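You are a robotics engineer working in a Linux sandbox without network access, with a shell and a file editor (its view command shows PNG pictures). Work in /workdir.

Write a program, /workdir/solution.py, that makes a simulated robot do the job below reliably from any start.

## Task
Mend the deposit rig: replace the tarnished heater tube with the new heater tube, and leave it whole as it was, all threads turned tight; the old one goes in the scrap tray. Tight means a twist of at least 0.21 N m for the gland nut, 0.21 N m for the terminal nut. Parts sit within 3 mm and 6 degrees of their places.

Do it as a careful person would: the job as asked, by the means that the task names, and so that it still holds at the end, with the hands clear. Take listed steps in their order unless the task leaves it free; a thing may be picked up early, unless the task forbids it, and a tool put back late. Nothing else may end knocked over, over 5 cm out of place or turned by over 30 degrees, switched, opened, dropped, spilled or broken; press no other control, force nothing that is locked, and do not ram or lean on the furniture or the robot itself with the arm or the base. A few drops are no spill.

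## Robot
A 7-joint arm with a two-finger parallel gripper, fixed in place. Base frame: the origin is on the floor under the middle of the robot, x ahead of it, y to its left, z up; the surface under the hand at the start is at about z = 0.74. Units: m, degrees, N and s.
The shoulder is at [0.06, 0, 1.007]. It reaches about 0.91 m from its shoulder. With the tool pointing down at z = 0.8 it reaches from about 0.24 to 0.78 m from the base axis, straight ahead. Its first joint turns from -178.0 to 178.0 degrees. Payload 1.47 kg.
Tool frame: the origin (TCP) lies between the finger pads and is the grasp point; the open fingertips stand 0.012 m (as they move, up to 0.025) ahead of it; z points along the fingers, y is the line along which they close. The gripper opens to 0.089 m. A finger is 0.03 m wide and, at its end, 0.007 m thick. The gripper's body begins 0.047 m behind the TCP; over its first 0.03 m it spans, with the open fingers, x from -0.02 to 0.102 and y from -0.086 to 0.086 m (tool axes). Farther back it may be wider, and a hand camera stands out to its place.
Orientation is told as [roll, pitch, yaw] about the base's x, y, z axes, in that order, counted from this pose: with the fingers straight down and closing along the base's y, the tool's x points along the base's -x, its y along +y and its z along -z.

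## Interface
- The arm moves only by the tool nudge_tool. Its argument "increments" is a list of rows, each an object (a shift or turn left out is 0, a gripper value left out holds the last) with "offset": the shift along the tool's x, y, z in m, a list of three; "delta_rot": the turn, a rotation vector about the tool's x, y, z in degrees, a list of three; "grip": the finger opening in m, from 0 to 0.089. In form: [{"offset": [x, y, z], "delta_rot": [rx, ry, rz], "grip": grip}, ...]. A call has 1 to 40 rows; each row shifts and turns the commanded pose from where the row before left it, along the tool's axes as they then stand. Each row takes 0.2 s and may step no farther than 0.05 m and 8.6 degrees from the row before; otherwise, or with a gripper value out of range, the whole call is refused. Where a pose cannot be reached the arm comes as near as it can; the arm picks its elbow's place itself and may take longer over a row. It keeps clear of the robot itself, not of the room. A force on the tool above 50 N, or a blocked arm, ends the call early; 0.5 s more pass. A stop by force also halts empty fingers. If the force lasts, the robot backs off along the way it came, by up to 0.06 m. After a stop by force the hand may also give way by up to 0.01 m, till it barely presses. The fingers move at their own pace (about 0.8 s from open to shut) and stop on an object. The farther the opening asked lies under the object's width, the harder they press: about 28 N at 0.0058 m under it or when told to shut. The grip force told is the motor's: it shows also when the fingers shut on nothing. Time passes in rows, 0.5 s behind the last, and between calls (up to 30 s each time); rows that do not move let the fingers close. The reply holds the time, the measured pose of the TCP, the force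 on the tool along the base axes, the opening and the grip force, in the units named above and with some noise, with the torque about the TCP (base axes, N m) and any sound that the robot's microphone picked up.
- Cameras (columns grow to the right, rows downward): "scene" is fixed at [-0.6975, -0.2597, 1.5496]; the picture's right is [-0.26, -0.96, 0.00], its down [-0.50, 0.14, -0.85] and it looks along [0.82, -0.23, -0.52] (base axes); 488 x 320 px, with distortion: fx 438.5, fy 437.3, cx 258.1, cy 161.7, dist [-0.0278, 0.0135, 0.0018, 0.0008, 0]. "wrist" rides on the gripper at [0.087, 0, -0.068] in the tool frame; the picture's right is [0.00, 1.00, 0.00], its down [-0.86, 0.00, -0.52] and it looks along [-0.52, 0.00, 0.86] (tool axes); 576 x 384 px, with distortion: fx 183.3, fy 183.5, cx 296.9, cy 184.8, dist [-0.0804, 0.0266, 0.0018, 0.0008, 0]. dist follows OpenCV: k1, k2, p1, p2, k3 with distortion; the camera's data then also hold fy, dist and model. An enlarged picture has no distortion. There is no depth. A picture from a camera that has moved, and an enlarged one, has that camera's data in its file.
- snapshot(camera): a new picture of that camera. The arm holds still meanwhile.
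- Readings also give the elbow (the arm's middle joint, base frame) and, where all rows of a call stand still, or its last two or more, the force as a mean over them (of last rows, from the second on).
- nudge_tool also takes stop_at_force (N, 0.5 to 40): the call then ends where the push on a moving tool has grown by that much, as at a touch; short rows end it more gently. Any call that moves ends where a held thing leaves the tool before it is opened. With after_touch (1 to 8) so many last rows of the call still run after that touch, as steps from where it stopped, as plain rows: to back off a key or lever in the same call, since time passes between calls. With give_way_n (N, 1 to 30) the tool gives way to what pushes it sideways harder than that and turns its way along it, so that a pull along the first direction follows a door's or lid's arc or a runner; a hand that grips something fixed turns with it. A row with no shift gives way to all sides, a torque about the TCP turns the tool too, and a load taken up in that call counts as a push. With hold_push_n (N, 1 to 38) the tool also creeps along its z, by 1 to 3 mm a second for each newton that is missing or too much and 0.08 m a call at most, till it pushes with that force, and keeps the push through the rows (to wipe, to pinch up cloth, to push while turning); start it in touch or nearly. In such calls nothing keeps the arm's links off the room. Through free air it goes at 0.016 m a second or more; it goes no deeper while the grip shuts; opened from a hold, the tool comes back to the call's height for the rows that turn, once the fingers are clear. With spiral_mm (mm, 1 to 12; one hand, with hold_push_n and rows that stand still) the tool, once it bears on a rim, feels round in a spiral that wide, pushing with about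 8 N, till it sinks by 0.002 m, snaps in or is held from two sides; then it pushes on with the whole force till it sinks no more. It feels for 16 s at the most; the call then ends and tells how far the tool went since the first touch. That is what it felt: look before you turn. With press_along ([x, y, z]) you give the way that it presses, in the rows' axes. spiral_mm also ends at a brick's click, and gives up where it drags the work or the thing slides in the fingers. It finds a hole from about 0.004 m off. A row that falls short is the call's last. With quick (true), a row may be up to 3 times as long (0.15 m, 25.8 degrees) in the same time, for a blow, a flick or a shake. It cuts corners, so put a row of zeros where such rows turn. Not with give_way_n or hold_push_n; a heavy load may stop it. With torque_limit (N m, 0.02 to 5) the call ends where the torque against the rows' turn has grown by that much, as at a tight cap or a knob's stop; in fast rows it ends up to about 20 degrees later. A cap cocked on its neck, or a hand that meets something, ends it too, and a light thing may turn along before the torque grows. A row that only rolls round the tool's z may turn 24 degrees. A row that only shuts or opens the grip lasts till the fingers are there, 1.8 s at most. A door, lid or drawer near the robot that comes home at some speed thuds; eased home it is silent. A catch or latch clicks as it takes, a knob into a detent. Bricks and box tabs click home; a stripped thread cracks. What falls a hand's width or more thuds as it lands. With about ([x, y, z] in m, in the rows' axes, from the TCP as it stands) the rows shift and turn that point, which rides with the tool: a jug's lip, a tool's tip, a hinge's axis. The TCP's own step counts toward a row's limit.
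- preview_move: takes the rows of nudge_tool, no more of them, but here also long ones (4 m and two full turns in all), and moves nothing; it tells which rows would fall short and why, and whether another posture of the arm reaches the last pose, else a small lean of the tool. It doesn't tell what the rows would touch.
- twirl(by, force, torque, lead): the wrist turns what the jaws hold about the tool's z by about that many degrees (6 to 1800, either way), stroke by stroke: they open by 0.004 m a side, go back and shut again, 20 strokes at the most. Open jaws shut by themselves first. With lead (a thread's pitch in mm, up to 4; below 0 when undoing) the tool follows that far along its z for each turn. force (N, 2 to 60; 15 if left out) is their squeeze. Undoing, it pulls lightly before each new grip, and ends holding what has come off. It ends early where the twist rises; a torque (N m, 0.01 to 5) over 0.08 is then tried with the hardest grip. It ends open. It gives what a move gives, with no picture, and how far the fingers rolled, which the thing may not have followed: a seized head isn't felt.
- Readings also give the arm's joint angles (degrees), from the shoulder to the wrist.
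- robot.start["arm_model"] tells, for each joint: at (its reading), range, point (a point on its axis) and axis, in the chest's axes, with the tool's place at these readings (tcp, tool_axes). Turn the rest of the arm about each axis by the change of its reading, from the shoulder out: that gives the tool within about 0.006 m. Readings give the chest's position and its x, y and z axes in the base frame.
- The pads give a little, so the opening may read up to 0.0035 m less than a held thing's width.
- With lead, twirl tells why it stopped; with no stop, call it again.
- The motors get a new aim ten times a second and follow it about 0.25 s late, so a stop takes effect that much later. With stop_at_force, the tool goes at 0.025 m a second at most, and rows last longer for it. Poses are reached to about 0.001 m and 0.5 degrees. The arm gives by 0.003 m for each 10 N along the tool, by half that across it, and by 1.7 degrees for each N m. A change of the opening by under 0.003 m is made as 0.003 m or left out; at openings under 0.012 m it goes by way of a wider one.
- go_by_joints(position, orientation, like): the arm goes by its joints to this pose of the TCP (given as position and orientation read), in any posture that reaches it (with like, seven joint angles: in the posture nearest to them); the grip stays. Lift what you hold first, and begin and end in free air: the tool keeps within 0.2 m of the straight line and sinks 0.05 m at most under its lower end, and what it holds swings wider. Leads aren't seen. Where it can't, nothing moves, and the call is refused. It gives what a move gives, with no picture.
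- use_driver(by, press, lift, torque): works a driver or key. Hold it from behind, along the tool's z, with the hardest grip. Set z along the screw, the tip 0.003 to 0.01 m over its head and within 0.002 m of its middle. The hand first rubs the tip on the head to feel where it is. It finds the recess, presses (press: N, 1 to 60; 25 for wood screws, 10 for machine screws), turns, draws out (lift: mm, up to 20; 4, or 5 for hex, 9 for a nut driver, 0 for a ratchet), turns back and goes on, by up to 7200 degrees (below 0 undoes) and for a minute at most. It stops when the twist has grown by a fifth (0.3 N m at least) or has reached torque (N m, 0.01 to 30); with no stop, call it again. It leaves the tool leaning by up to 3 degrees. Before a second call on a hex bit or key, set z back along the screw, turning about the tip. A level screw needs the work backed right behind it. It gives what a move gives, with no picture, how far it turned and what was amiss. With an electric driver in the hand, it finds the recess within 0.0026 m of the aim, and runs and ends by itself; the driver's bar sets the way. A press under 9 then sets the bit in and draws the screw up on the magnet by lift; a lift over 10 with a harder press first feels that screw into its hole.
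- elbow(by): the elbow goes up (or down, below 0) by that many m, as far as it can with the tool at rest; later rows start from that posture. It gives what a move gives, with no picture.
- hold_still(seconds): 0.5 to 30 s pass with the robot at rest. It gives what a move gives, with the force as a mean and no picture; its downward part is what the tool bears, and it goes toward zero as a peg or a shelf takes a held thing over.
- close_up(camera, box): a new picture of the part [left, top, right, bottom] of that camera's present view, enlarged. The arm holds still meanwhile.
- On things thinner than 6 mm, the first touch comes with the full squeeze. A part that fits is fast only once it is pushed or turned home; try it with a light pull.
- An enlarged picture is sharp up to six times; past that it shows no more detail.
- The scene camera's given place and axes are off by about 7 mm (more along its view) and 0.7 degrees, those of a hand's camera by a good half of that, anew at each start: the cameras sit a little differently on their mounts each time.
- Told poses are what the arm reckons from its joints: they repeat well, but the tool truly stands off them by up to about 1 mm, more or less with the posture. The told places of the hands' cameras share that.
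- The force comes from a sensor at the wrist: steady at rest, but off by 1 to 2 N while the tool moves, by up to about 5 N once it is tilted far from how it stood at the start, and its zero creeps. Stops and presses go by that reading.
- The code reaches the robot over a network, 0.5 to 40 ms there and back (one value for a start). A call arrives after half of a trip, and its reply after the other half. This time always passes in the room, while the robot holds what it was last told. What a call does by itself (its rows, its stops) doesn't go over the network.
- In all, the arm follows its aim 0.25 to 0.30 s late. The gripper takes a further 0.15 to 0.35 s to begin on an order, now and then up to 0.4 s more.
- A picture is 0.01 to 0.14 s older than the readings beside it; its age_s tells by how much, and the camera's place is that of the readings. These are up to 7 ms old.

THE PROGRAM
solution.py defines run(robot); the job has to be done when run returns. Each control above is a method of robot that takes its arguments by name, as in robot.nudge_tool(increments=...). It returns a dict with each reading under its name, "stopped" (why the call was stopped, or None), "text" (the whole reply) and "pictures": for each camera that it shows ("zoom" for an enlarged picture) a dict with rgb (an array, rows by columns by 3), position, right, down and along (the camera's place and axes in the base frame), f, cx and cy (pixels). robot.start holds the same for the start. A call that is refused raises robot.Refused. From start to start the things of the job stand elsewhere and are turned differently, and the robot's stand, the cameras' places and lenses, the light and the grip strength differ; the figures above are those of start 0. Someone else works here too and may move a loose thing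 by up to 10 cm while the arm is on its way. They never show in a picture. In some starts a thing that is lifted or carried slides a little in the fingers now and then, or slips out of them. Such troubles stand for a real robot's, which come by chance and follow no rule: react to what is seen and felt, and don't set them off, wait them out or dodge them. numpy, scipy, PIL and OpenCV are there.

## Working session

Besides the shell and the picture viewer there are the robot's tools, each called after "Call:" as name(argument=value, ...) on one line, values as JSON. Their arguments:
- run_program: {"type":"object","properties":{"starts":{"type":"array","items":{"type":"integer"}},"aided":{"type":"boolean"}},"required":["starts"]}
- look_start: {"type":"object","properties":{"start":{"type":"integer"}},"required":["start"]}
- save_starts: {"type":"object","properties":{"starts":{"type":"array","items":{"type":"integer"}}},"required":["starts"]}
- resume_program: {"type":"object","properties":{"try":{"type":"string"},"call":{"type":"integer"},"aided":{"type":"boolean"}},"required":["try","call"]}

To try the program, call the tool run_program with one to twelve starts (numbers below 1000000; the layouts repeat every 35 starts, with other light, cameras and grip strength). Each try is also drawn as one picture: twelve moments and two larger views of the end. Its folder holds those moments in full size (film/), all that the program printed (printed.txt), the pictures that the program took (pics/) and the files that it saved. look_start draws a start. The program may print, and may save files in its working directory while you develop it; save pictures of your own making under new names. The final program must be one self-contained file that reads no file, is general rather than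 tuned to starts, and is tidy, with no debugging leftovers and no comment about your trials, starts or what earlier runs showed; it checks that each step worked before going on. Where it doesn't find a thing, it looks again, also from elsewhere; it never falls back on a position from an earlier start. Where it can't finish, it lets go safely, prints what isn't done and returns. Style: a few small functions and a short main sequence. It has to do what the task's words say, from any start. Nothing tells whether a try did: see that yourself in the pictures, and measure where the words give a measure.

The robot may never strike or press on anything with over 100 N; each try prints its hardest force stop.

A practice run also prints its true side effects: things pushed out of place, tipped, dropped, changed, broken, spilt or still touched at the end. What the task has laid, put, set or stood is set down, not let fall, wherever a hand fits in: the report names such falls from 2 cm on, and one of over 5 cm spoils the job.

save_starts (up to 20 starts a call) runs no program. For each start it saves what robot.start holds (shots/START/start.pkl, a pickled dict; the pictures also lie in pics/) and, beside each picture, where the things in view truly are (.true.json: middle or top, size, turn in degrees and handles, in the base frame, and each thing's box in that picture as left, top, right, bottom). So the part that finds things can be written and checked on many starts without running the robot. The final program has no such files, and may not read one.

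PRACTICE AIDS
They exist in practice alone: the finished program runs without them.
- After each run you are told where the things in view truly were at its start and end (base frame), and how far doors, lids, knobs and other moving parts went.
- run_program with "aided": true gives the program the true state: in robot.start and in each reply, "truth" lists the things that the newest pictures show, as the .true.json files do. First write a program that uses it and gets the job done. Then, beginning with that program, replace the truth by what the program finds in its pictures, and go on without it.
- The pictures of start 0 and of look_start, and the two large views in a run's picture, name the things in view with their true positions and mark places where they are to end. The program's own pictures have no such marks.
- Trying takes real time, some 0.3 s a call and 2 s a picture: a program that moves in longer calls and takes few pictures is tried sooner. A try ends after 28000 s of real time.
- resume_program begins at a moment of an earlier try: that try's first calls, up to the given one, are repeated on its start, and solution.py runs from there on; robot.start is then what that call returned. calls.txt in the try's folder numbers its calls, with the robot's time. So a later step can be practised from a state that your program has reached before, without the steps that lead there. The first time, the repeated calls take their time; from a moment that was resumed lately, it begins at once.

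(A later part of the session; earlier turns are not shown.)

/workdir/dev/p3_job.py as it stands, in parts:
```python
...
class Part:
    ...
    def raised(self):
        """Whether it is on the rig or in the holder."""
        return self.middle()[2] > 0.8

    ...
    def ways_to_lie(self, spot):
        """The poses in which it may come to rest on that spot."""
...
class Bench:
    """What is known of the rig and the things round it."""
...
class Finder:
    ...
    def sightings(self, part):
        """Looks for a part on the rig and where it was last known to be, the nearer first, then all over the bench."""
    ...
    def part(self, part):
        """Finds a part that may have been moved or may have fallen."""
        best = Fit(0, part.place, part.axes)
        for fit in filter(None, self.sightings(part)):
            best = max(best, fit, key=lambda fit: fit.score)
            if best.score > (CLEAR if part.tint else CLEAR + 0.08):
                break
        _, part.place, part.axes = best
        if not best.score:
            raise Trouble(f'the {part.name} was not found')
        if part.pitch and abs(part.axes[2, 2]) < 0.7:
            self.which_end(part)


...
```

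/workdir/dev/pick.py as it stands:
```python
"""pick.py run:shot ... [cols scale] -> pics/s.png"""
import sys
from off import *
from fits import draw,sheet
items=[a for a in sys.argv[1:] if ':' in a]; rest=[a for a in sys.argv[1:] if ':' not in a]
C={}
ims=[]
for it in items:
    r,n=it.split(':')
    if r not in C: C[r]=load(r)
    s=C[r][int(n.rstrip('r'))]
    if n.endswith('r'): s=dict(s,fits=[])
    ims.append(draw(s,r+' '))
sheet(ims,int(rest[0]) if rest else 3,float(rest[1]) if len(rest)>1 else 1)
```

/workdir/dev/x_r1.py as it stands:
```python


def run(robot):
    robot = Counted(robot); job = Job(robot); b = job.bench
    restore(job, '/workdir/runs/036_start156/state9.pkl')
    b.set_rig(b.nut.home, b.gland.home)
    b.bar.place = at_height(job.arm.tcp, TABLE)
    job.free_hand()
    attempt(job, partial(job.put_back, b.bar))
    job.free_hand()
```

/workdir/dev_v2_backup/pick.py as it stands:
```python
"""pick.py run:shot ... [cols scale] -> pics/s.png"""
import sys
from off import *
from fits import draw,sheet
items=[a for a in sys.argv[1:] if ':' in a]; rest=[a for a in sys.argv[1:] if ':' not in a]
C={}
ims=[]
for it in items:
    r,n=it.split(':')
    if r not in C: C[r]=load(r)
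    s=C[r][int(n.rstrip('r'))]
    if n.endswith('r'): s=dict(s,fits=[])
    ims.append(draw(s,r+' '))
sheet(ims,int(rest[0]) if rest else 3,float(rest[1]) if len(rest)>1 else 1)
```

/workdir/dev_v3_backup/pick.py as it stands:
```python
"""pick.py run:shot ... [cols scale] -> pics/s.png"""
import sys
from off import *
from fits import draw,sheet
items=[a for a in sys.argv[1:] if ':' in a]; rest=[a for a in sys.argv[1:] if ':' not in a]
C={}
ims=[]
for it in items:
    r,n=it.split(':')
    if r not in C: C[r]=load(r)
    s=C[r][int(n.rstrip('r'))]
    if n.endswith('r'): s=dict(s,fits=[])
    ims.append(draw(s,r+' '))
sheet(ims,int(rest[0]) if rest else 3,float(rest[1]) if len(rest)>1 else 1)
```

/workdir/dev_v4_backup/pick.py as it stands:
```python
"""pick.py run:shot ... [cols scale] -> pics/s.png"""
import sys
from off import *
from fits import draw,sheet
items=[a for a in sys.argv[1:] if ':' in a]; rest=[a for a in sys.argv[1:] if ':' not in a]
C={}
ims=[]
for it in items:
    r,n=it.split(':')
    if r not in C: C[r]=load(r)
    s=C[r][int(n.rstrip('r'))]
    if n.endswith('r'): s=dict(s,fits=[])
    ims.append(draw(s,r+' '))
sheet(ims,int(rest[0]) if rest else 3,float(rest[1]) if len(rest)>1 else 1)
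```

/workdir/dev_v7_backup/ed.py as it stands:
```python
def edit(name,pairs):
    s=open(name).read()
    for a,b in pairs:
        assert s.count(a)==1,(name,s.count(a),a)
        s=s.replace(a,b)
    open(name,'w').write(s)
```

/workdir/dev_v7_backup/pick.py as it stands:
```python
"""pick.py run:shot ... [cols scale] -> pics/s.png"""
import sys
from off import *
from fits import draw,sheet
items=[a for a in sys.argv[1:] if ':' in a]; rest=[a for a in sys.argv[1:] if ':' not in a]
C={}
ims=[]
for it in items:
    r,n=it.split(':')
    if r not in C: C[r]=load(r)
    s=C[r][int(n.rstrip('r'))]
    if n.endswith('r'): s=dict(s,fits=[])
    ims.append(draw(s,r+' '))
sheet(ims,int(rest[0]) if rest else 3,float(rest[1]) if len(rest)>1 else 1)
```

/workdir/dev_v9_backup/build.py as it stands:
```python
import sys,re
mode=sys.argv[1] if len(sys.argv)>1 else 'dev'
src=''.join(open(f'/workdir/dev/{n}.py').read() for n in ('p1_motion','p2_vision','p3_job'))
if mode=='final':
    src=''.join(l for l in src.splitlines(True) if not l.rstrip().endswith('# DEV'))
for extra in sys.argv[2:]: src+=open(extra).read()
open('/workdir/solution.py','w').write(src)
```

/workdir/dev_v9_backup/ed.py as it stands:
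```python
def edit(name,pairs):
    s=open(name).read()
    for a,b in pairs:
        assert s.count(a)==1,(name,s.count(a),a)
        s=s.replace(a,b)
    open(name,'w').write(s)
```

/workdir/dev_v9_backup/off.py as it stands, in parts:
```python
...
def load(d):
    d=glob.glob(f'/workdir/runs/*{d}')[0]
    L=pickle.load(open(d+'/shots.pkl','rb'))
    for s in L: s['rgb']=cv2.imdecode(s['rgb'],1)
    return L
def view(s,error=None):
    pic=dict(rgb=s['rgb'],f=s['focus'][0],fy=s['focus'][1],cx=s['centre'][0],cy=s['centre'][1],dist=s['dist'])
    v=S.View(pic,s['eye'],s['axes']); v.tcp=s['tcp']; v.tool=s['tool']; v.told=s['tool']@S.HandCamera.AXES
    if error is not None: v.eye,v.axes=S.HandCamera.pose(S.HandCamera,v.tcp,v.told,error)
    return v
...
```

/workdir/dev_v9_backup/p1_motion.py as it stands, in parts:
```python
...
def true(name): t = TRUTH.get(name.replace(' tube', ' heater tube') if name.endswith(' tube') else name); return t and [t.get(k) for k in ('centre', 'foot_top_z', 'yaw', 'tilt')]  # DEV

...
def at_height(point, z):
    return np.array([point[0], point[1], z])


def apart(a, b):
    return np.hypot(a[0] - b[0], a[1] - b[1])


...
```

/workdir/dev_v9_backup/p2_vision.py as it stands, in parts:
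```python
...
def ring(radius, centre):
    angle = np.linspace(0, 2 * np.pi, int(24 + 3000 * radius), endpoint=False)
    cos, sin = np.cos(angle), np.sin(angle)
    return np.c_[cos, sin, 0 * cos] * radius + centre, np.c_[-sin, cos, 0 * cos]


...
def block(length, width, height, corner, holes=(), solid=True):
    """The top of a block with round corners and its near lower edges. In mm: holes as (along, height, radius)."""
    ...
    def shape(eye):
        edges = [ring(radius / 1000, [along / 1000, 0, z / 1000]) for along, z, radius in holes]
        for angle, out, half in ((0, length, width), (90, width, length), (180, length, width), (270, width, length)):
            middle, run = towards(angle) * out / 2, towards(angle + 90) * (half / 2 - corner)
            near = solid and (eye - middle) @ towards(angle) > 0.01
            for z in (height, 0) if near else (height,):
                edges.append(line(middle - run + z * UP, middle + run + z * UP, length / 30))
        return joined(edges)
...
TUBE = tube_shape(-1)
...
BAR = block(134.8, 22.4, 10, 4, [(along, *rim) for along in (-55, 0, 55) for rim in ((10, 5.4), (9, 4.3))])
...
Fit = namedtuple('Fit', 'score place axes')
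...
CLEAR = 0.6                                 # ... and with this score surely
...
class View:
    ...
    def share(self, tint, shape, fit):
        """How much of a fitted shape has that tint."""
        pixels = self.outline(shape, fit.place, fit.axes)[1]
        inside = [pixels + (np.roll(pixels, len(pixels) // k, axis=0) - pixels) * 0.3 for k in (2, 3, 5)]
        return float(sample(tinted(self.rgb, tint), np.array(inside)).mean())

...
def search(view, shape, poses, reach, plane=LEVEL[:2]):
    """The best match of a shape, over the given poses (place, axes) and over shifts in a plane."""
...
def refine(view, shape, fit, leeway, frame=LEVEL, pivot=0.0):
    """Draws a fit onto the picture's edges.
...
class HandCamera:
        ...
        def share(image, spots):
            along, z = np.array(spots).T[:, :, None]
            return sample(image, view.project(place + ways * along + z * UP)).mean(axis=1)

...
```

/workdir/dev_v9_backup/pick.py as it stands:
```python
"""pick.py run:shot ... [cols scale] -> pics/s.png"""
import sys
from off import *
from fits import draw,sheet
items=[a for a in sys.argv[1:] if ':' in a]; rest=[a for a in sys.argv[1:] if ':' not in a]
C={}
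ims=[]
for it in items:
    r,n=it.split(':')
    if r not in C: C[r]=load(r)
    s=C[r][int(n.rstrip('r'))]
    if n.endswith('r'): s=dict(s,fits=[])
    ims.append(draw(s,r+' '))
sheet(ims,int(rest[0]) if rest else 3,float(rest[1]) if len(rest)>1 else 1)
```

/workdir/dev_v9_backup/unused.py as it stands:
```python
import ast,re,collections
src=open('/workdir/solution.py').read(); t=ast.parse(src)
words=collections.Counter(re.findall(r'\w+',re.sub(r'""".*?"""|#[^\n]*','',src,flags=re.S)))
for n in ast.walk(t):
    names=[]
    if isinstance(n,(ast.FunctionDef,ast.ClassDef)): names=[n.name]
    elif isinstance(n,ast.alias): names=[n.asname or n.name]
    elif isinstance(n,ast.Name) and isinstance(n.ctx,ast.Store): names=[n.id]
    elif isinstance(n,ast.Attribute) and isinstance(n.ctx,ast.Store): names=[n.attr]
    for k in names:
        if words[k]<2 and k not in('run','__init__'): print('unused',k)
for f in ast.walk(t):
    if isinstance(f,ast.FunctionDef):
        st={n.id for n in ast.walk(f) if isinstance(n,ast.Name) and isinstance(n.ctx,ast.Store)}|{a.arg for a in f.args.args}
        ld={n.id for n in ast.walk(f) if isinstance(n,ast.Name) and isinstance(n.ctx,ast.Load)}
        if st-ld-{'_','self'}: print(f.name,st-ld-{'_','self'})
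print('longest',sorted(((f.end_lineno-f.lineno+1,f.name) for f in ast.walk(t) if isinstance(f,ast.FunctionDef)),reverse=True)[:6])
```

Call:
resume_program(try="036_start156", call=331, aided=true)

```text
start 156: the program ran to its end; ended at 2234 s after 365 calls; force stops 0; side effects: none; picture: runs/040_start156/film.png
truly, at the start (base frame, m): new heater tube middle [0.572, -0.103, 0.824], turned -73.0 degrees; bus bar middle [0.565, -0.23, 0.895], turned 0.0 degrees; gland nut middle [0.51, -0.23, 0.867], turned 0.0 degrees; terminal nut middle [0.565, -0.23, 0.908], turned 0.0 degrees; tarnished heater tube middle [0.51, -0.23, 0.834], turned 0.0 degrees; tray top [0.55, -0.48, 0.744], turned -90.0 degrees; heater tube holder middle [0.565, -0.08, 0.762], turned -73.0 degrees
truly, at the end (base frame, m): new heater tube middle [0.51, -0.23, 0.834], turned -62.0 degrees; bus bar middle [0.565, -0.23, 0.895], turned -1.0 degrees; gland nut middle [0.51, -0.23, 0.867], turned -127.0 degrees; terminal nut middle [0.371, -0.189, 0.748], turned 86.0 degrees; tarnished heater tube middle [0.554, -0.49, 0.747], turned 1.0 degrees; tray top [0.555, -0.497, 0.744], turned -88.0 degrees; heater tube holder middle [0.565, -0.08, 0.762], turned -73.0 degrees; leaflet middle [0.832, -0.236, 0.873], turned -72.0 degrees; scrap tray middle [0.555, -0.497, 0.751], turned -88.0 degrees
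Mishap: the bus bar was not found.
Mishap: the bus bar was not found.
Mishap: a move was stopped: stopped in row 5: the held thing left the tool.
```

```bash
cd /workdir && grep -E "^(TROUBLE|   seen|      (plan|lowered|hold))|STOP" runs/040_start156/log.txt | cut -c1-230
```

```text
   seen bus bar None [[0.525, -0.376, 0.751], [0.74, 0.762], 8.0, 90]
   seen bus bar None [[0.525, -0.376, 0.751], [0.74, 0.762], 8.0, 90]
   seen bus bar None [[0.525, -0.376, 0.751], [0.74, 0.762], 8.0, 90]
   seen bus bar None [[0.525, -0.376, 0.751], [0.74, 0.762], 8.0, 90]
   seen bus bar None [[0.525, -0.376, 0.751], [0.74, 0.762], 8.0, 90]
   seen bus bar None [[0.525, -0.376, 0.751], [0.74, 0.762], 8.0, 90]
   seen bus bar None [[0.525, -0.376, 0.751], [0.74, 0.762], 8.0, 90]
   seen bus bar None [[0.525, -0.376, 0.751], [0.74, 0.762], 8.0, 90]
   seen bus bar None [[0.525, -0.376, 0.751], [0.74, 0.762], 8.0, 90]
   seen bus bar None [[0.525, -0.376, 0.751], [0.74, 0.762], 8.0, 90]
   seen bus bar None [[0.525, -0.376, 0.751], [0.74, 0.762], 8.0, 90]
   seen bus bar None [[0.525, -0.376, 0.751], [0.74, 0.762], 8.0, 90]
   seen bus bar None [[0.525, -0.376, 0.751], [0.74, 0.762], 8.0, 90]
   seen bus bar None [[0.525, -0.376, 0.751], [0.74, 0.762], 8.0, 90]
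TROUBLE the bus bar was not found
   seen bus bar None [[0.525, -0.376, 0.751], [0.74, 0.762], 8.0, 90]
   seen bus bar None [[0.525, -0.376, 0.751], [0.74, 0.762], 8.0, 90]
   seen bus bar None [[0.525, -0.376, 0.751], [0.74, 0.762], 8.0, 90]
   seen bus bar None [[0.525, -0.376, 0.751], [0.74, 0.762], 8.0, 90]
   seen bus bar None [[0.525, -0.376, 0.751], [0.74, 0.762], 8.0, 90]
   seen bus bar None [[0.525, -0.376, 0.751], [0.74, 0.762], 8.0, 90]
   seen bus bar None [[0.525, -0.376, 0.751], [0.74, 0.762], 8.0, 90]
   seen bus bar None [[0.525, -0.376, 0.751], [0.74, 0.762], 8.0, 90]
   seen bus bar None [[0.525, -0.376, 0.751], [0.74, 0.762], 8.0, 90]
   seen bus bar None [[0.525, -0.376, 0.751], [0.74, 0.762], 8.0, 90]
   seen bus bar None [[0.525, -0.376, 0.751], [0.74, 0.762], 8.0, 90]
   seen bus bar None [[0.525, -0.376, 0.751], [0.74, 0.762], 8.0, 90]
   seen bus bar None [[0.525, -0.376, 0.751], [0.74, 0.762], 8.0, 90]
   seen bus bar None [[0.525, -0.376, 0.751], [0.74, 0.762], 8.0, 90]
   seen bus bar None [[0.525, -0.376, 0.751], [0.74, 0.762], 8.0, 90]
   seen bus bar None [[0.525, -0.376, 0.751], [0.74, 0.762], 8.0, 90]
TROUBLE the bus bar was not found
   seen bus bar None [[0.525, -0.376, 0.751], [0.74, 0.762], 8.0, 90]
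   seen bus bar None [[0.525, -0.376, 0.751], [0.74, 0.762], 8.0, 90]
   seen bus bar None [[0.525, -0.376, 0.751], [0.74, 0.762], 8.0, 90]
   seen bus bar None [[0.525, -0.376, 0.751], [0.74, 0.762], 8.0, 90]
   seen bus bar None [[0.525, -0.376, 0.751], [0.74, 0.762], 8.0, 90]
   seen bus bar None [[0.525, -0.376, 0.751], [0.74, 0.762], 8.0, 90]
   seen bus bar None [[0.525, -0.376, 0.751], [0.74, 0.762], 8.0, 90]
   seen bus bar None [[0.525, -0.376, 0.751], [0.74, 0.762], 8.0, 90]
   seen bus bar None [[0.525, -0.376, 0.751], [0.74, 0.762], 8.0, 90]
   seen bus bar None [[0.525, -0.376, 0.751], [0.74, 0.762], 8.0, 90]
   seen bus bar None [[0.525, -0.376, 0.751], [0.74, 0.762], 8.0, 90]
   seen bus bar [0.5249, -0.3807, 0.7519] [[0.525, -0.376, 0.751], [0.74, 0.762], 8.0, 90]
      plan 184 178 uv [-0.04, -0.153] side 7 lean 0 top 0 
      plan 14 14 uv [-0.194, -0.258] side 7 lean 0 top 1 
   .  t 2083.8 [0.4701, -0.383, 0.8561] [0.0, 0.1, -172.5] F [0.3, -0.7, 0.1] T [0.11, 0.06, -0.01] w 0.0 22.0 q [96, -34, -132, 103, -29, 57, -32] STOP stopped in row 5: the held thing left the tool 
TROUBLE a move was stopped: stopped in row 5: the held thing left the tool
   seen bus bar None [[0.518, -0.367, 0.745], [0.74, 0.75], 5.0, 180]
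   seen bus bar None [[0.518, -0.367, 0.745], [0.74, 0.75], 5.0, 180]
   seen bus bar None [[0.518, -0.367, 0.745], [0.74, 0.75], 5.0, 180]
   seen bus bar [0.5173, -0.3669, 0.7401] [[0.518, -0.367, 0.745], [0.74, 0.75], 5.0, 180]
      plan 178 178 uv [-0.047, -0.141] side 4 lean 0 top 1 
      plan 10 10 uv [-0.195, -0.244] side 4 lean 0 top 1 
   .  t 2163.7 [0.3155, -0.4745, 0.7669] [0.1, 0.0, -175.5] F [0.3, 0.1, -1.5] T [-0.01, 0.14, 0.01] w 0.022 27.8 q [-57, 30, -5, 112, 4, 38, -69] STOP stopped in row 15: the force on the tool changed by as much as was asked 
      lowered bus bar [0.3702, -0.4702, 0.7401]
   seen bus bar [0.37, -0.4701, 0.7392] [[0.371, -0.47, 0.745], [0.74, 0.75], 5.0, 180]
      plan 0 0 uv [-0.139, -0.24] side 4 lean 0 top 1 ready
      hold 78 bus bar 0.8032 was [-0.0265, -0.0, 26.9915] is [0.8522, -0.1071, 26.1981] z [0.009, -0.0002, -1.0] [0.566, -0.2297, 0.9335] [[0.566, -0.23, 0.938], [0.932, 0.945], 0.0, 179]
   .  t 2206.7 [0.5643, -0.2298, 0.9391] [0.0, 0.7, -180.0] F [0.4, -0.2, -2.3] T [0.04, 0.08, 0.0] w 0.022 27.9 q [-28, 17, 4, 100, -1, 62, -24] STOP stopped in row 4: the force on the tool changed by as much as was asked 
      lowered bus bar [0.5655, -0.2297, 0.9129]
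   .  t 2226.0 [0.5645, -0.2308, 0.9161] [-0.3, 0.5, 179.1] F [-0.6, 1.8, 1.0] T [0.07, 0.06, 0.0] w 0.022 28.1 q [-28, 18, 3, 102, -1, 59, -23] STOP stopped in row 1: the force on the tool changed by as much as was asked 
      lowered bus bar [0.5656, -0.2306, 0.8899]
   seen bus bar [0.5657, -0.2304, 0.8908] [[0.565, -0.23, 0.895], [0.89, 0.9], -1.0, 180]
```

```bash
cd /workdir && grep -E "^(   hints|      sight)" runs/040_start156/log.txt | cut -c1-150 | sed -n '1,26p;60,75p'
```

```text
      sight 1 0.3581 0.0961 [0.5663, -0.2294, 0.8848] z [0.0, 0.0, 1.0] yaw -1.0954
      sight 2 0.3703 0.154 [0.5611, -0.2312, 0.9022] z [0.0, 0.0, 1.0] yaw -0.2006
      sight 3 0.3533 0.0776 [0.566, -0.2381, 0.9104] z [0.1366, -0.0102, 0.9906] yaw 88.045
      sight 4 0.5 0.1771 [0.544, -0.246, 0.7589] z [0.3954, 0.9169, -0.0538] yaw 156.7267
   hints 5 [[0.5264, -0.3783, 0.75], [0.577, -0.1669, 0.75]] [[0.525, -0.376, 0.751], [0.74, 0.762], 8.0, 90]
      sight 6 0.7526 0.0535 [0.5208, -0.397, 0.755] z [-0.0083, 0.9895, 0.1442] yaw -179.4926
      sight 7 0.542 0.0082 [0.5668, -0.1536, 0.751] z [-0.9544, -0.2978, -0.0221] yaw -72.6685
   hints 8 [[0.5229, -0.3777, 0.75]] [[0.525, -0.376, 0.751], [0.74, 0.762], 8.0, 90]
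      sight 9 0.7296 0.2944 [0.5247, -0.3806, 0.7516] z [-0.1283, 0.9917, -0.0028] yaw -172.6272
   hints 10 [[0.5272, -0.3774, 0.75]] [[0.525, -0.376, 0.751], [0.74, 0.762], 8.0, 90]
      sight 11 0.7426 0.0634 [0.5233, -0.3963, 0.754] z [-0.006, 0.9941, 0.1083] yaw -179.6449
   hints 12 [[0.5278, -0.379, 0.75]] [[0.525, -0.376, 0.751], [0.74, 0.762], 8.0, 90]
      sight 13 0.7045 0.2822 [0.5244, -0.38, 0.7546] z [-0.125, 0.9921, -0.0047] yaw -172.8208
   hints 14 [[0.5296, -0.3737, 0.75]] [[0.525, -0.376, 0.751], [0.74, 0.762], 8.0, 90]
      sight 15 0.7542 0.0562 [0.5236, -0.3965, 0.7539] z [-0.0048, 0.992, 0.1265] yaw -179.7165
   hints 16 [[0.5268, -0.3753, 0.75]] [[0.525, -0.376, 0.751], [0.74, 0.762], 8.0, 90]
      sight 17 0.6519 0.0301 [0.5386, -0.3799, 0.7559] z [0.0008, -0.9986, 0.052] yaw 0.0863
   hints 18 [] [[0.525, -0.376, 0.751], [0.74, 0.762], 8.0, 90]
   hints 19 [] [[0.525, -0.376, 0.751], [0.74, 0.762], 8.0, 90]
   hints 20 [[0.5257, -0.3781, 0.75], [0.5488, -0.1725, 0.75]] [[0.525, -0.376, 0.751], [0.74, 0.762], 8.0, 90]
      sight 21 0.7445 0.0563 [0.5205, -0.3965, 0.7536] z [-0.0066, 0.9911, 0.1332] yaw -179.634
      sight 22 0.4991 0.0423 [0.5348, -0.1716, 0.7482] z [-0.2042, -0.9784, -0.0308] yaw -11.7858
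   hints 23 [[0.5209, -0.3774, 0.75]] [[0.525, -0.376, 0.751], [0.74, 0.762], 8.0, 90]
      sight 24 0.7039 0.2936 [0.5243, -0.3797, 0.7545] z [-0.1235, 0.9923, -0.0059] yaw -172.9104
      sight 26 0.3022 0.1004 [0.5661, -0.2298, 0.8846] z [0.0, 0.0, 1.0] yaw -0.4228
      sight 27 0.3311 0.1443 [0.5614, -0.2308, 0.9024] z [0.0, 0.0, 1.0] yaw 0.3902
   hints 62 [[0.5279, -0.3775, 0.75], [0.5114, -0.2311, 0.75]] [[0.525, -0.376, 0.751], [0.74, 0.762], 8.0, 90]
      sight 63 0.7607 0.0572 [0.5238, -0.3963, 0.7544] z [-0.0037, 0.9908, 0.1354] yaw -179.802
      sight 64 0.4987 0.0529 [0.5005, -0.2273, 0.7589] z [-0.9488, -0.3157, 0.002] yaw -71.595
   hints 65 [[0.5275, -0.3792, 0.75]] [[0.525, -0.376, 0.751], [0.74, 0.762], 8.0, 90]
      sight 66 0.6759 0.0418 [0.5329, -0.3814, 0.7517] z [-0.0023, -0.9967, 0.0805] yaw -0.1148
   hints 67 [[0.527, -0.3742, 0.75]] [[0.525, -0.376, 0.751], [0.74, 0.762], 8.0, 90]
      sight 68 0.749 0.048 [0.5206, -0.3968, 0.755] z [-0.0072, 0.9885, 0.151] yaw -179.5958
   hints 69 [[0.527, -0.3753, 0.75]] [[0.525, -0.376, 0.751], [0.74, 0.762], 8.0, 90]
      sight 70 0.714 0.3035 [0.5249, -0.3807, 0.7519] z [-0.1281, 0.9918, -0.0029] yaw -172.6388
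      sight 72 0.5372 0.0288 [0.4953, -0.3774, 0.751] z [-0.0091, -0.9998, 0.0189] yaw -0.5228
      sight 73 0.3234 0.0964 [0.5653, -0.228, 0.8861] z [0.0, 0.0, 1.0] yaw 0.1425
      sight 74 0.3487 0.1385 [0.5619, -0.228, 0.9037] z [0.0, 0.0, 1.0] yaw -0.3491
   hints 75 [[0.5187, -0.3696, 0.75]] [[0.518, -0.367, 0.745], [0.74, 0.75], 5.0, 180]
      sight 76 0.8735 0.9582 [0.5173, -0.3669, 0.7401] z [-0.0049, -0.0013, 1.0] yaw 4.4072
      sight 77 0.8541 0.9414 [0.37, -0.4701, 0.7392] z [0.024, -0.0107, 0.9997] yaw 4.3574
      sight 79 0.7268 0.7031 [0.5657, -0.2304, 0.8908] z [0.0, 0.0, 1.0] yaw -1.1779
```

```bash
cd /workdir && python dev/pick.py 040_start156:6 040_start156:9 040_start156:17 040_start156:70 2 1
```

```text
(no output)
```

View /workdir/pics/s.png

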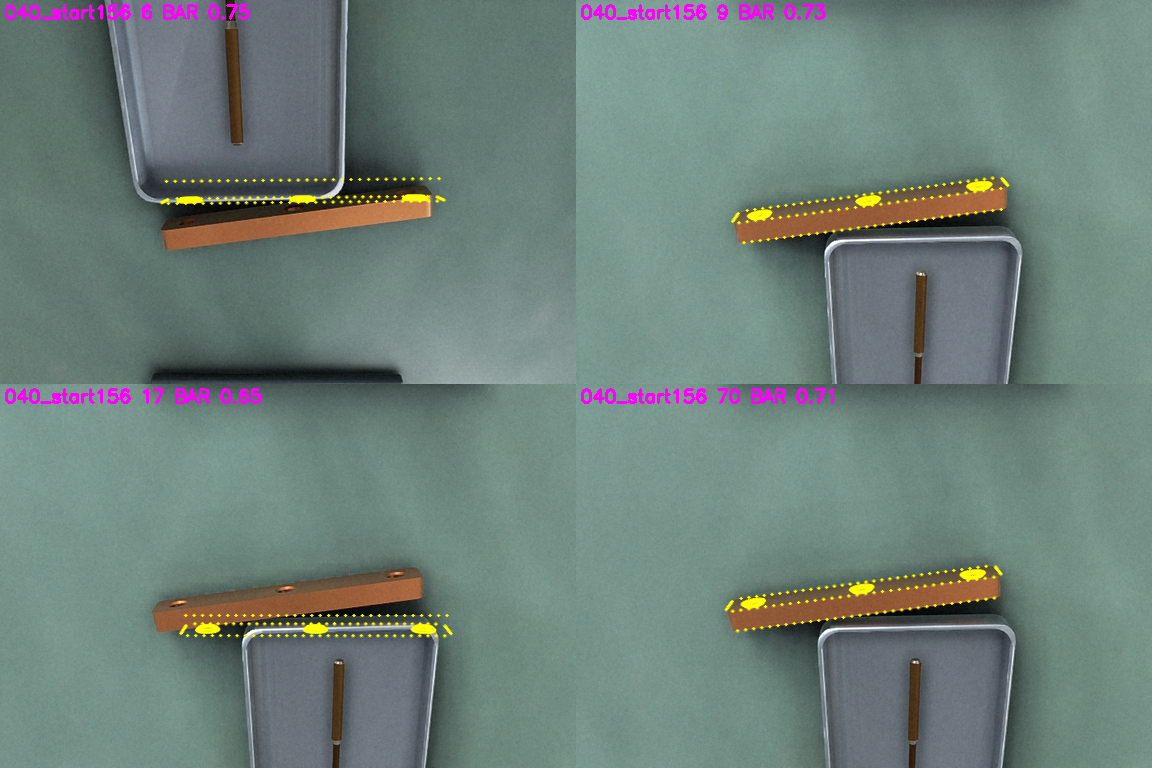

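```bash
cd /workdir/dev && cat off.py pick.py; sed -n 1,25p t18.py
```

```text
"""offline helpers"""
import sys,pickle,glob,os,numpy as np,cv2
os.chdir('/workdir/dev'); sys.path.insert(0,'/workdir')
import solution as S
np.set_printoptions(precision=2,suppress=True,linewidth=200)
def load(d):
    d=glob.glob(f'/workdir/runs/*{d}')[0]
    L=pickle.load(open(d+'/shots.pkl','rb'))
    for s in L: s['rgb']=cv2.imdecode(s['rgb'],1)
    return L
def view(s,error=None):
    pic=dict(rgb=s['rgb'],f=s['focus'][0],fy=s['focus'][1],cx=s['centre'][0],cy=s['centre'][1],dist=s['dist'])
    v=S.View(pic,s['eye'],s['axes']); v.tcp=s['tcp']; v.tool=s['tool']; v.told=s['tool']@S.HandCamera.AXES
    if error is not None: v.eye,v.axes=S.HandCamera.pose(S.HandCamera,v.tcp,v.told,error)
    return v
from scipy.optimize import least_squares
HC=S.HandCamera
def calib(L):
    V=[view(s,np.zeros(6)) for s in L[2:8]]
    post=np.array(L[2]['truth']['terminal nut']['centre']); post[2]=.9
    loc=[]
    for v in V:
        _,p,_=S.search(v,S.NUT,post,[S.LEVEL],0.015)
        for k in range(3): sc,p,a=S.refine([v],S.NUT,p,S.LEVEL,[8,8,8,1,1,0])
        loc.append(v.axes.T@(p-v.eye))
    def res(x):
        out=[]
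        for v,l in zip(V,loc):
            e,a=HC.pose(HC,v.tcp,v.told,x[:6]); out.append((e+a@l-S.at_height(x[6:],.9))/0.0004)
        return np.r_[np.ravel(out),x[:3]/.004,x[3:6]/.007]
    return least_squares(res,np.r_[np.zeros(6),post[:2]],x_scale=1e-3).x[:6]
def overlay(v,shape,p,a,k=3,box=None):
    im=cv2.resize(v.rgb[:,:,::-1],None,fx=k,fy=k,interpolation=cv2.INTER_CUBIC)
    for u,w in (v.outline(shape,p,a)[1]+.5)*k-.5:
        if abs(u)<9000 and abs(w)<9000: cv2.circle(im,(int(u*16),int(w*16)),20,(0,255,255),-1,cv2.LINE_AA,4)
    return im if box is None else im[box[1]*k:box[3]*k,box[0]*k:box[2]*k]
"""pick.py run:shot ... [cols scale] -> pics/s.png"""
import sys
from off import *
from fits import draw,sheet
items=[a for a in sys.argv[1:] if ':' in a]; rest=[a for a in sys.argv[1:] if ':' not in a]
C={}
ims=[]
for it in items:
    r,n=it.split(':')
    if r not in C: C[r]=load(r)
    s=C[r][int(n.rstrip('r'))]
    if n.endswith('r'): s=dict(s,fits=[])
    ims.append(draw(s,r+' '))
sheet(ims,int(rest[0]) if rest else 3,float(rest[1]) if len(rest)>1 else 1)
import re,glob,ast,numpy as np,sys,pickle
np.set_printoptions(precision=1,suppress=True)
for run in sys.argv[1:]:
  for f in sorted(glob.glob(f'/workdir/runs/{run}_start*/log.txt')):
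    try: st=pickle.load(open(f.replace('log.txt','state8.pkl'),'rb'))
    except Exception: continue
    bore,yaw=st['bench'][:2]; c,s=np.cos(np.radians(yaw)),np.sin(np.radians(yaw))
    uv=lambda p:np.array([(p[0]-bore[0])*c+(p[1]-bore[1])*s,-(p[0]-bore[0])*s+(p[1]-bore[1])*c])*1000
    step=0;low=[];went='';bad=False
    for l in open(f):
        if l.startswith('====='): step=int(l.split()[1])
        m=re.match(r'   seen new tube (\[[^]]*\]) (\[.*\])',l)
        if m and step==6: p=ast.literal_eval(m[1])
        if step==7:
            bad|='TROUBLE' in l
            m=re.match(r' +lowered (\D+) (\[.*\])',l)
            if m: low.append(ast.literal_eval(m[2]))
            m=re.search(r'first touch: (\[[^]]*\])',l)
            if m: w=np.array(ast.literal_eval(m[1])); went=uv(bore+w)
            m=re.match(r' +hold .* is (\[[^]]*\]) z (\[[^]]*\]) (\[[^]]*\]) (\[.*\])',l)
            if m: h=uv(ast.literal_eval(m[3]))-uv(ast.literal_eval(m[4])[0]); hz=(ast.literal_eval(m[3])[2]-ast.literal_eval(m[4])[1][0])*1000; off=m[1]
    if not bad: print(f.split('/')[-2][:13].ljust(13),'tube',uv(p),'dz',round((p[2]-.754)*1000,1),'hold err',h,round(hz,1),'first',uv(low[0]),low[0][2],'went',went,'last',uv(low[-1]))
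```

```bash
cd /workdir/dev && cat > t19.py <<'E'
"""re-run the 'near' fit of lying bars on saved pictures, for variants of the model / search"""
from off import *
import re,multiprocessing as mp
old=S.BAR
def variant(graze):
    holes=[(along,*rim) for along in (-55,0,55) for rim in ((10,5.4),(9,4.3))]
    full,bare=S.block(134.8,22.4,10,4,holes),S.block(134.8,22.4,10,4)
    return lambda eye: (full if eye[2]>graze*np.linalg.norm(eye) else bare)(eye)
cases=[]
for f in sorted(glob.glob('/workdir/runs/0[234]*_start*/shots.pkl')):
    r=f.split('/')[-2]
    if int(r[:3])<28: continue
    try: L=pickle.load(open(f,'rb'))
    except Exception: continue
    k=0
    for s in L:
        if s['fits'] and s['fits'][0]['shape']==['BAR'] and s['fits'][0]['p0'][2]<0.78 and s['tcp'][2]>0.97 and 'bus bar' in s['truth']:
            t=s['truth']['bus bar']
            edge=abs(t['tilt']-90)<20; fit_edge=abs(s['fits'][0]['a0'][2,2])<.5
            if (edge or fit_edge) and k<8:
                k+=1; cases.append((r,dict(s,rgb=cv2.imdecode(s['rgb'],1))))
def one(c):
    r,s=c; v=view(s); t=s['truth']['bus bar']; f=s['fits'][0]
    mid=f['p0']+f['a0'][:,2]*.005; true=np.array(t['centre'])
    near=S.apart(mid,true)<0.03 and true[2]<.8
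    spot=S.at_height(true+[.004,-.003,0] if near else mid,.74)
    part=S.Bench().bar; out=[]
    for g in (-1,0.2,0.35):
        shape=variant(g)
        fit=S.refine(v,shape,S.search(v,shape,part.ways_to_lie(spot),0.02),(3,3,1,1,1,5))
        m=fit.place+fit.axes[:,2]*.005
        out.append((fit.score,v.share(S.COPPER,shape,fit),S.apart(m,true)*1000,abs(fit.axes[2,2])<.5))
    return r,s['n'],near,t['tilt'],out
with mp.Pool(8) as P:
    for r,n,near,tilt,out in P.imap(one,cases):
        print(r,n,'NEAR' if near else 'far ',tilt,' | '.join('%.2f %.2f %4.0f %s'%(a,b,c,'E' if d else 'f') for a,b,c,d in out))
E
nproc; time python t19.py > /tmp/t19.txt; grep NEAR /tmp/t19.txt | head -70; echo; grep far /tmp/t19.txt | head -50
```

```text
2
Still running in the background as job /tmp/bash_jobs.1000/a6365a649924 (pid 10131).
```

```bash
cat /tmp/bash_jobs.1000/a6365a649924/stdout | cut -c1-130; wc -l /tmp/t19.txt
```

```text
2
030_start74 48 NEAR 0 0.81 0.93    1 f | 0.81 0.93    1 f | 0.81 0.93    1 f
033_start119 17 NEAR 10 0.77 0.53   17 E | 0.84 0.97    0 f | 0.84 0.97    0 f
033_start119 18 NEAR 10 0.77 0.57   17 E | 0.84 0.97    0 f | 0.84 0.97    0 f
033_start119 51 NEAR 10 0.77 0.50   16 E | 0.85 0.97    0 f | 0.85 0.97    0 f
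033_start119 53 NEAR 10 0.76 0.54   16 E | 0.84 0.97    1 f | 0.84 0.97    1 f
033_start119 55 NEAR 10 0.77 0.10   16 E | 0.85 0.98    1 f | 0.85 0.98    1 f
033_start120 24 NEAR 0 0.86 0.95    1 f | 0.86 0.95    1 f | 0.86 0.95    1 f
033_start124 17 NEAR 90 0.85 0.85    1 E | 0.86 0.87    1 E | 0.86 0.87    1 E
035_start145 38 NEAR 0 0.83 0.96    1 f | 0.83 0.96    1 f | 0.83 0.96    1 f
036_start156 53 NEAR 90 0.76 0.06   15 E | 0.79 0.08   10 E | 0.87 0.57    1 E
036_start156 56 NEAR 90 0.69 0.05   14 E | 0.63 0.00   17 E | 0.80 0.65    1 E
036_start156 58 NEAR 90 0.75 0.07   16 E | 0.77 0.08   11 E | 0.87 0.55    1 E
036_start156 61 NEAR 90 0.70 0.04   14 E | 0.71 0.49    1 E | 0.80 0.65    1 E
036_start156 63 NEAR 90 0.76 0.06   15 E | 0.77 0.08   11 E | 0.86 0.59    1 E
040_start156 6 NEAR 90 0.76 0.06   15 E | 0.79 0.07   11 E | 0.87 0.51    1 E
040_start156 9 NEAR 90 0.73 0.30    1 E | 0.73 0.30    1 E | 0.80 0.47    1 E
040_start156 11 NEAR 90 0.76 0.06   15 E | 0.78 0.07   11 E | 0.87 0.53    2 E
040_start156 13 NEAR 90 0.72 0.29    1 E | 0.72 0.29    1 E | 0.79 0.48    1 E
040_start156 15 NEAR 90 0.76 0.06   15 E | 0.78 0.07   11 E | 0.86 0.54    1 E
040_start156 17 NEAR 90 0.72 0.31    1 E | 0.72 0.31    1 E | 0.80 0.47    1 E

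028_start12 22 far  0 0.59 0.00   70 E | 0.55 0.00   61 E | 0.55 0.00   61 E
028_start15 70 far  0 0.73 0.00   62 E | 0.66 0.00   60 E | 0.66 0.00   60 E
028_start15 83 far  0 0.76 0.05   60 E | 0.73 0.04   60 E | 0.54 0.00   62 E
028_start15 84 far  0 0.69 0.01   79 E | 0.53 0.12   69 E | 0.53 0.12   69 E
028_start15 86 far  0 0.75 0.03  103 E | 0.62 0.08   92 E | 0.62 0.08   92 E
028_start15 88 far  0 0.69 0.07   70 E | 0.58 0.12   71 E | 0.58 0.12   71 E
028_start15 95 far  0 0.76 0.17   64 E | 0.57 0.00   60 E | 0.57 0.00   60 E
028_start15 97 far  0 0.63 0.00  120 E | 0.54 0.00  119 E | 0.54 0.00  119 E
028_start17 54 far  0 0.55 0.51   55 f | 0.55 0.51   55 f | 0.55 0.51   55 f
030_start70 45 far  0 0.70 0.42   17 E | 0.63 0.24   26 E | 0.63 0.24   26 E
030_start74 47 far  0 0.60 0.44   41 E | 0.56 0.36   26 E | 0.56 0.36   26 E
030_start74 53 far  0 0.47 0.31  242 E | 0.41 0.32  229 E | 0.40 0.48  238 E
030_start74 54 far  0 0.51 0.44  220 E | 0.31 0.30  236 E | 0.43 0.19  205 E
030_start74 60 far  180 0.55 0.51   53 f | 0.55 0.51   53 f | 0.55 0.51   53 f
030_start77 68 far  0 0.73 0.12   44 E | 0.62 0.03   40 E | 0.62 0.03   40 E
030_start77 69 far  0 0.74 0.12   64 E | 0.62 0.04   58 E | 0.62 0.04   58 E
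030_start78 44 far  0 0.75 0.08   47 E | 0.62 0.05   37 E | 0.62 0.05   37 E
030_start78 45 far  0 0.77 0.10   52 E | 0.63 0.62   46 E | 0.63 0.62   46 E
030_start78 47 far  0 0.41 0.21   94 E | 0.42 0.00  102 E | 0.42 0.00  102 E
030_start80 49 far  0 0.73 0.21   35 E | 0.62 0.10   43 E | 0.62 0.10   43 E
030_start80 50 far  0 0.73 0.20   63 E | 0.60 0.66   52 E | 0.60 0.66   52 E
030_start80 52 far  0 0.39 0.34   95 E | 0.40 0.00  102 E | 0.40 0.00  102 E
032_start88 41 far  0 0.75 0.64   17 E | 0.64 0.44   17 E | 0.64 0.44   17 E
033_start113 57 far  0 0.75 0.08   39 E | 0.62 0.03   37 E | 0.62 0.03   37 E
033_start113 58 far  0 0.74 0.08   58 E | 0.63 0.03   46 E | 0.63 0.03   46 E
033_start113 60 far  0 0.52 0.28   67 E | 0.47 0.29   68 E | 0.47 0.29   68 E
033_start113 61 far  0 0.74 0.28   51 E | 0.61 0.26   56 E | 0.61 0.26   56 E
033_start120 66 far  0 0.75 0.48   40 E | 0.65 0.05   44 E | 0.65 0.05   44 E
033_start120 67 far  0 0.74 0.13   39 E | 0.65 0.09   42 E | 0.65 0.09   42 E
033_start120 69 far  0 0.60 0.52   56 E | 0.50 0.41   52 E | 0.50 0.41   52 E
033_start120 70 far  0 0.58 0.39   58 E | 0.50 0.41   54 E | 0.50 0.41   54 E
033_start120 72 far  0 0.51 0.43   55 E | 0.52 0.32   53 E | 0.52 0.32   53 E
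033_start120 76 far  0 0.66 0.61   59 E | 0.54 0.69   58 E | 0.59 0.09   63 E
033_start120 78 far  0 0.41 0.00  111 E | 0.30 0.00  124 E | 0.30 0.00  124 E
035_start142 17 far  0 0.75 0.04   38 E | 0.61 0.02   34 E | 0.61 0.02   34 E
035_start142 18 far  0 0.74 0.05   62 E | 0.62 0.59   45 E | 0.62 0.59   45 E
035_start145 35 far  0 0.54 0.57   55 f | 0.54 0.57   55 f | 0.54 0.57   55 f
035_start145 36 far  0 0.59 0.48   34 E | 0.57 0.27   36 E | 0.57 0.27   36 E
036_start156 51 far  90 0.51 0.18  136 E | 0.41 0.15  133 E | 0.41 0.15  133 E
036_start156 54 far  90 0.54 0.02  234 E | 0.45 0.08  226 E | 0.45 0.08  226 E
036_start156 59 far  90 0.52 0.00  167 E | 0.38 0.08  155 E | 0.44 0.12  160 E
036_start159 20 far  0 0.50 0.27  320 E | 0.37 0.23  307 E | 0.41 0.25  318 E
036_start159 22 far  0 0.51 0.00  355 E | 0.36 0.01  355 f | 0.36 0.01  355 f
036_start159 25 far  0 0.53 0.00  362 E | 0.29 0.08  350 E | 0.41 0.13  352 E
036_start176 67 far  180 0.50 0.19  110 E | 0.37 0.27  100 E | 0.37 0.25   92 E
036_start177 70 far  180 0.48 0.25  221 E | 0.35 0.14  209 E | 0.40 0.20  211 f
036_start177 72 far  180 0.45 0.00  277 E | 0.44 0.01  272 E | 0.44 0.01  272 E
036_start177 73 far  180 0.55 0.16   34 E | 0.56 0.07   32 E | 0.56 0.07   32 E
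036_start178 20 far  0 0.52 0.32  134 E | 0.44 0.18  129 E | 0.44 0.18  129 E
036_start178 78 far  180 0.51 0.28  153 E | 0.28 0.17  139 E | 0.42 0.06  153 E
72 /tmp/t19.txt
```

```bash
cd /workdir/dev && python - <<'E'
from ed import edit
edit('p2_vision.py',[
('''        edges = [ring(radius / 1000, [along / 1000, 0, z / 1000]) for along, z, radius in holes]
''','''        from_above = eye[2] > 0.35 * np.linalg.norm(eye)
        edges = [ring(radius / 1000, [along / 1000, 0, z / 1000]) for along, z, radius in holes if from_above]
'''),
])
edit('p3_job.py',[
('''        """Finds a part that may have been moved or may have fallen."""
        best = Fit(0, part.place, part.axes)
        for fit in filter(None, self.sightings(part)):
            best = max(best, fit, key=lambda fit: fit.score)
            if best.score > (CLEAR if part.tint else CLEAR + 0.08):
                break
''','''        """Finds a part that may have been moved or may have fallen; a long one that lies about is easily mistaken."""
        best = Fit(0, part.place, part.axes)
        for fit in filter(None, self.sightings(part)):
            best = max(best, fit, key=lambda fit: fit.score)
            if fit.score > CLEAR + (0.08 if part.shape in (BAR, TUBE) and not part.raised() else 0):
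                break
'''),
])
E
python build.py dev x_r1.py
```

```text
(no output)
```

Call:
resume_program(try="036_start156", call=331, aided=true)

```text
start 156: the program ran to its end; ended at 1421 s after 69 calls; force stops 0; side effects: none; picture: runs/041_start156/film.png
truly, at the start (base frame, m): new heater tube middle [0.572, -0.103, 0.824], turned -73.0 degrees; bus bar middle [0.565, -0.23, 0.895], turned 0.0 degrees; gland nut middle [0.51, -0.23, 0.867], turned 0.0 degrees; terminal nut middle [0.565, -0.23, 0.908], turned 0.0 degrees; tarnished heater tube middle [0.51, -0.23, 0.834], turned 0.0 degrees; tray top [0.55, -0.48, 0.744], turned -90.0 degrees; heater tube holder middle [0.565, -0.08, 0.762], turned -73.0 degrees
truly, at the end (base frame, m): new heater tube middle [0.51, -0.23, 0.834], turned -62.0 degrees; bus bar middle [0.565, -0.23, 0.895], turned 0.0 degrees; gland nut middle [0.51, -0.23, 0.867], turned -127.0 degrees; terminal nut middle [0.371, -0.189, 0.748], turned 86.0 degrees; tarnished heater tube middle [0.554, -0.49, 0.747], turned 1.0 degrees; tray top [0.555, -0.497, 0.744], turned -88.0 degrees; heater tube holder middle [0.565, -0.08, 0.762], turned -73.0 degrees; leaflet middle [0.832, -0.236, 0.873], turned -72.0 degrees; scrap tray middle [0.555, -0.497, 0.751], turned -88.0 degrees
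```

```bash
cd /workdir && grep -E "^(TROUBLE|   seen|      (plan|lowered|hold))|STOP" runs/041_start156/log.txt | cut -c1-200
```

```text
   seen bus bar None [[0.525, -0.376, 0.751], [0.74, 0.762], 8.0, 90]
   seen bus bar None [[0.525, -0.376, 0.751], [0.74, 0.762], 8.0, 90]
   seen bus bar None [[0.525, -0.376, 0.751], [0.74, 0.762], 8.0, 90]
   seen bus bar None [[0.525, -0.376, 0.751], [0.74, 0.762], 8.0, 90]
   seen bus bar [0.5231, -0.3718, 0.7513] [[0.525, -0.376, 0.751], [0.74, 0.762], 8.0, 90]
      plan 180 178 uv [-0.04, -0.154] side 7 lean 0 top 0 
      plan 14 14 uv [-0.194, -0.258] side 7 lean 0 top -1 
   .  t 1372.7 [0.3148, -0.4869, 0.7678] [-35.0, 0.1, -172.9] F [-0.5, 0.0, -2.0] T [-0.1, 0.06, -0.05] w 0.01 28.1 q [-58, 62, -16, 56, 22, 98, -82] STOP stopped in row 14: the force on the tool chan
      lowered bus bar [0.3681, -0.4651, 0.7552]
   seen bus bar [0.3696, -0.4726, 0.7399] [[0.37, -0.473, 0.745], [0.74, 0.75], 8.0, 0]
      plan 0 0 uv [-0.14, -0.243] side 7 lean 0 top 1 ready
      hold 8 bus bar 0.8066 was [0.2568, 0.0, 26.9047] is [0.3906, -0.0993, 28.6054] z [0.0104, 0.0003, -0.9999] [0.5649, -0.2299, 0.9312] [[0.565, -0.23, 0.936], [0.931, 0.942], 0.0, 0]
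   .  t 1412.8 [0.564, -0.2299, 0.9189] [0.0, 0.5, 179.7] F [1.4, -0.1, -2.4] T [-0.01, -0.03, 0.0] w 0.022 27.6 q [-16, 18, -10, 102, 4, 60, -27] STOP stopped in row 12: the force on the tool changed
      lowered bus bar [0.5646, -0.2298, 0.8903]
   seen bus bar [0.5651, -0.2296, 0.8909] [[0.565, -0.23, 0.895], [0.89, 0.9], 0.0, 0]
```

```bash
cd /workdir/dev && python - <<'E'
from ed import edit
edit('p3_job.py',[
('''            best = max(best, fit, key=lambda fit: fit.score)
            if fit.score > CLEAR + (0.08 if part.shape in (BAR, TUBE) and not part.raised() else 0):
                break
''','''            score = fit.score - (0.08 if part.shape in (BAR, TUBE) and not part.raised() else 0)
            if score > best.score:
                best = fit._replace(score=score)
            if score > CLEAR:
                break
'''),
])
E
python build.py final && awk 'length>120' ../solution.py; python unused.py; python build.py dev; rm -rf ../dev_v10_backup; cp -r /workdir/dev /workdir/dev_v10_backup
```

```text
longest [(26, 'go'), (25, 'rig_guesses'), (25, 'grips'), (20, 'refine'), (19, 'put_on'), (18, 'turned')]
```

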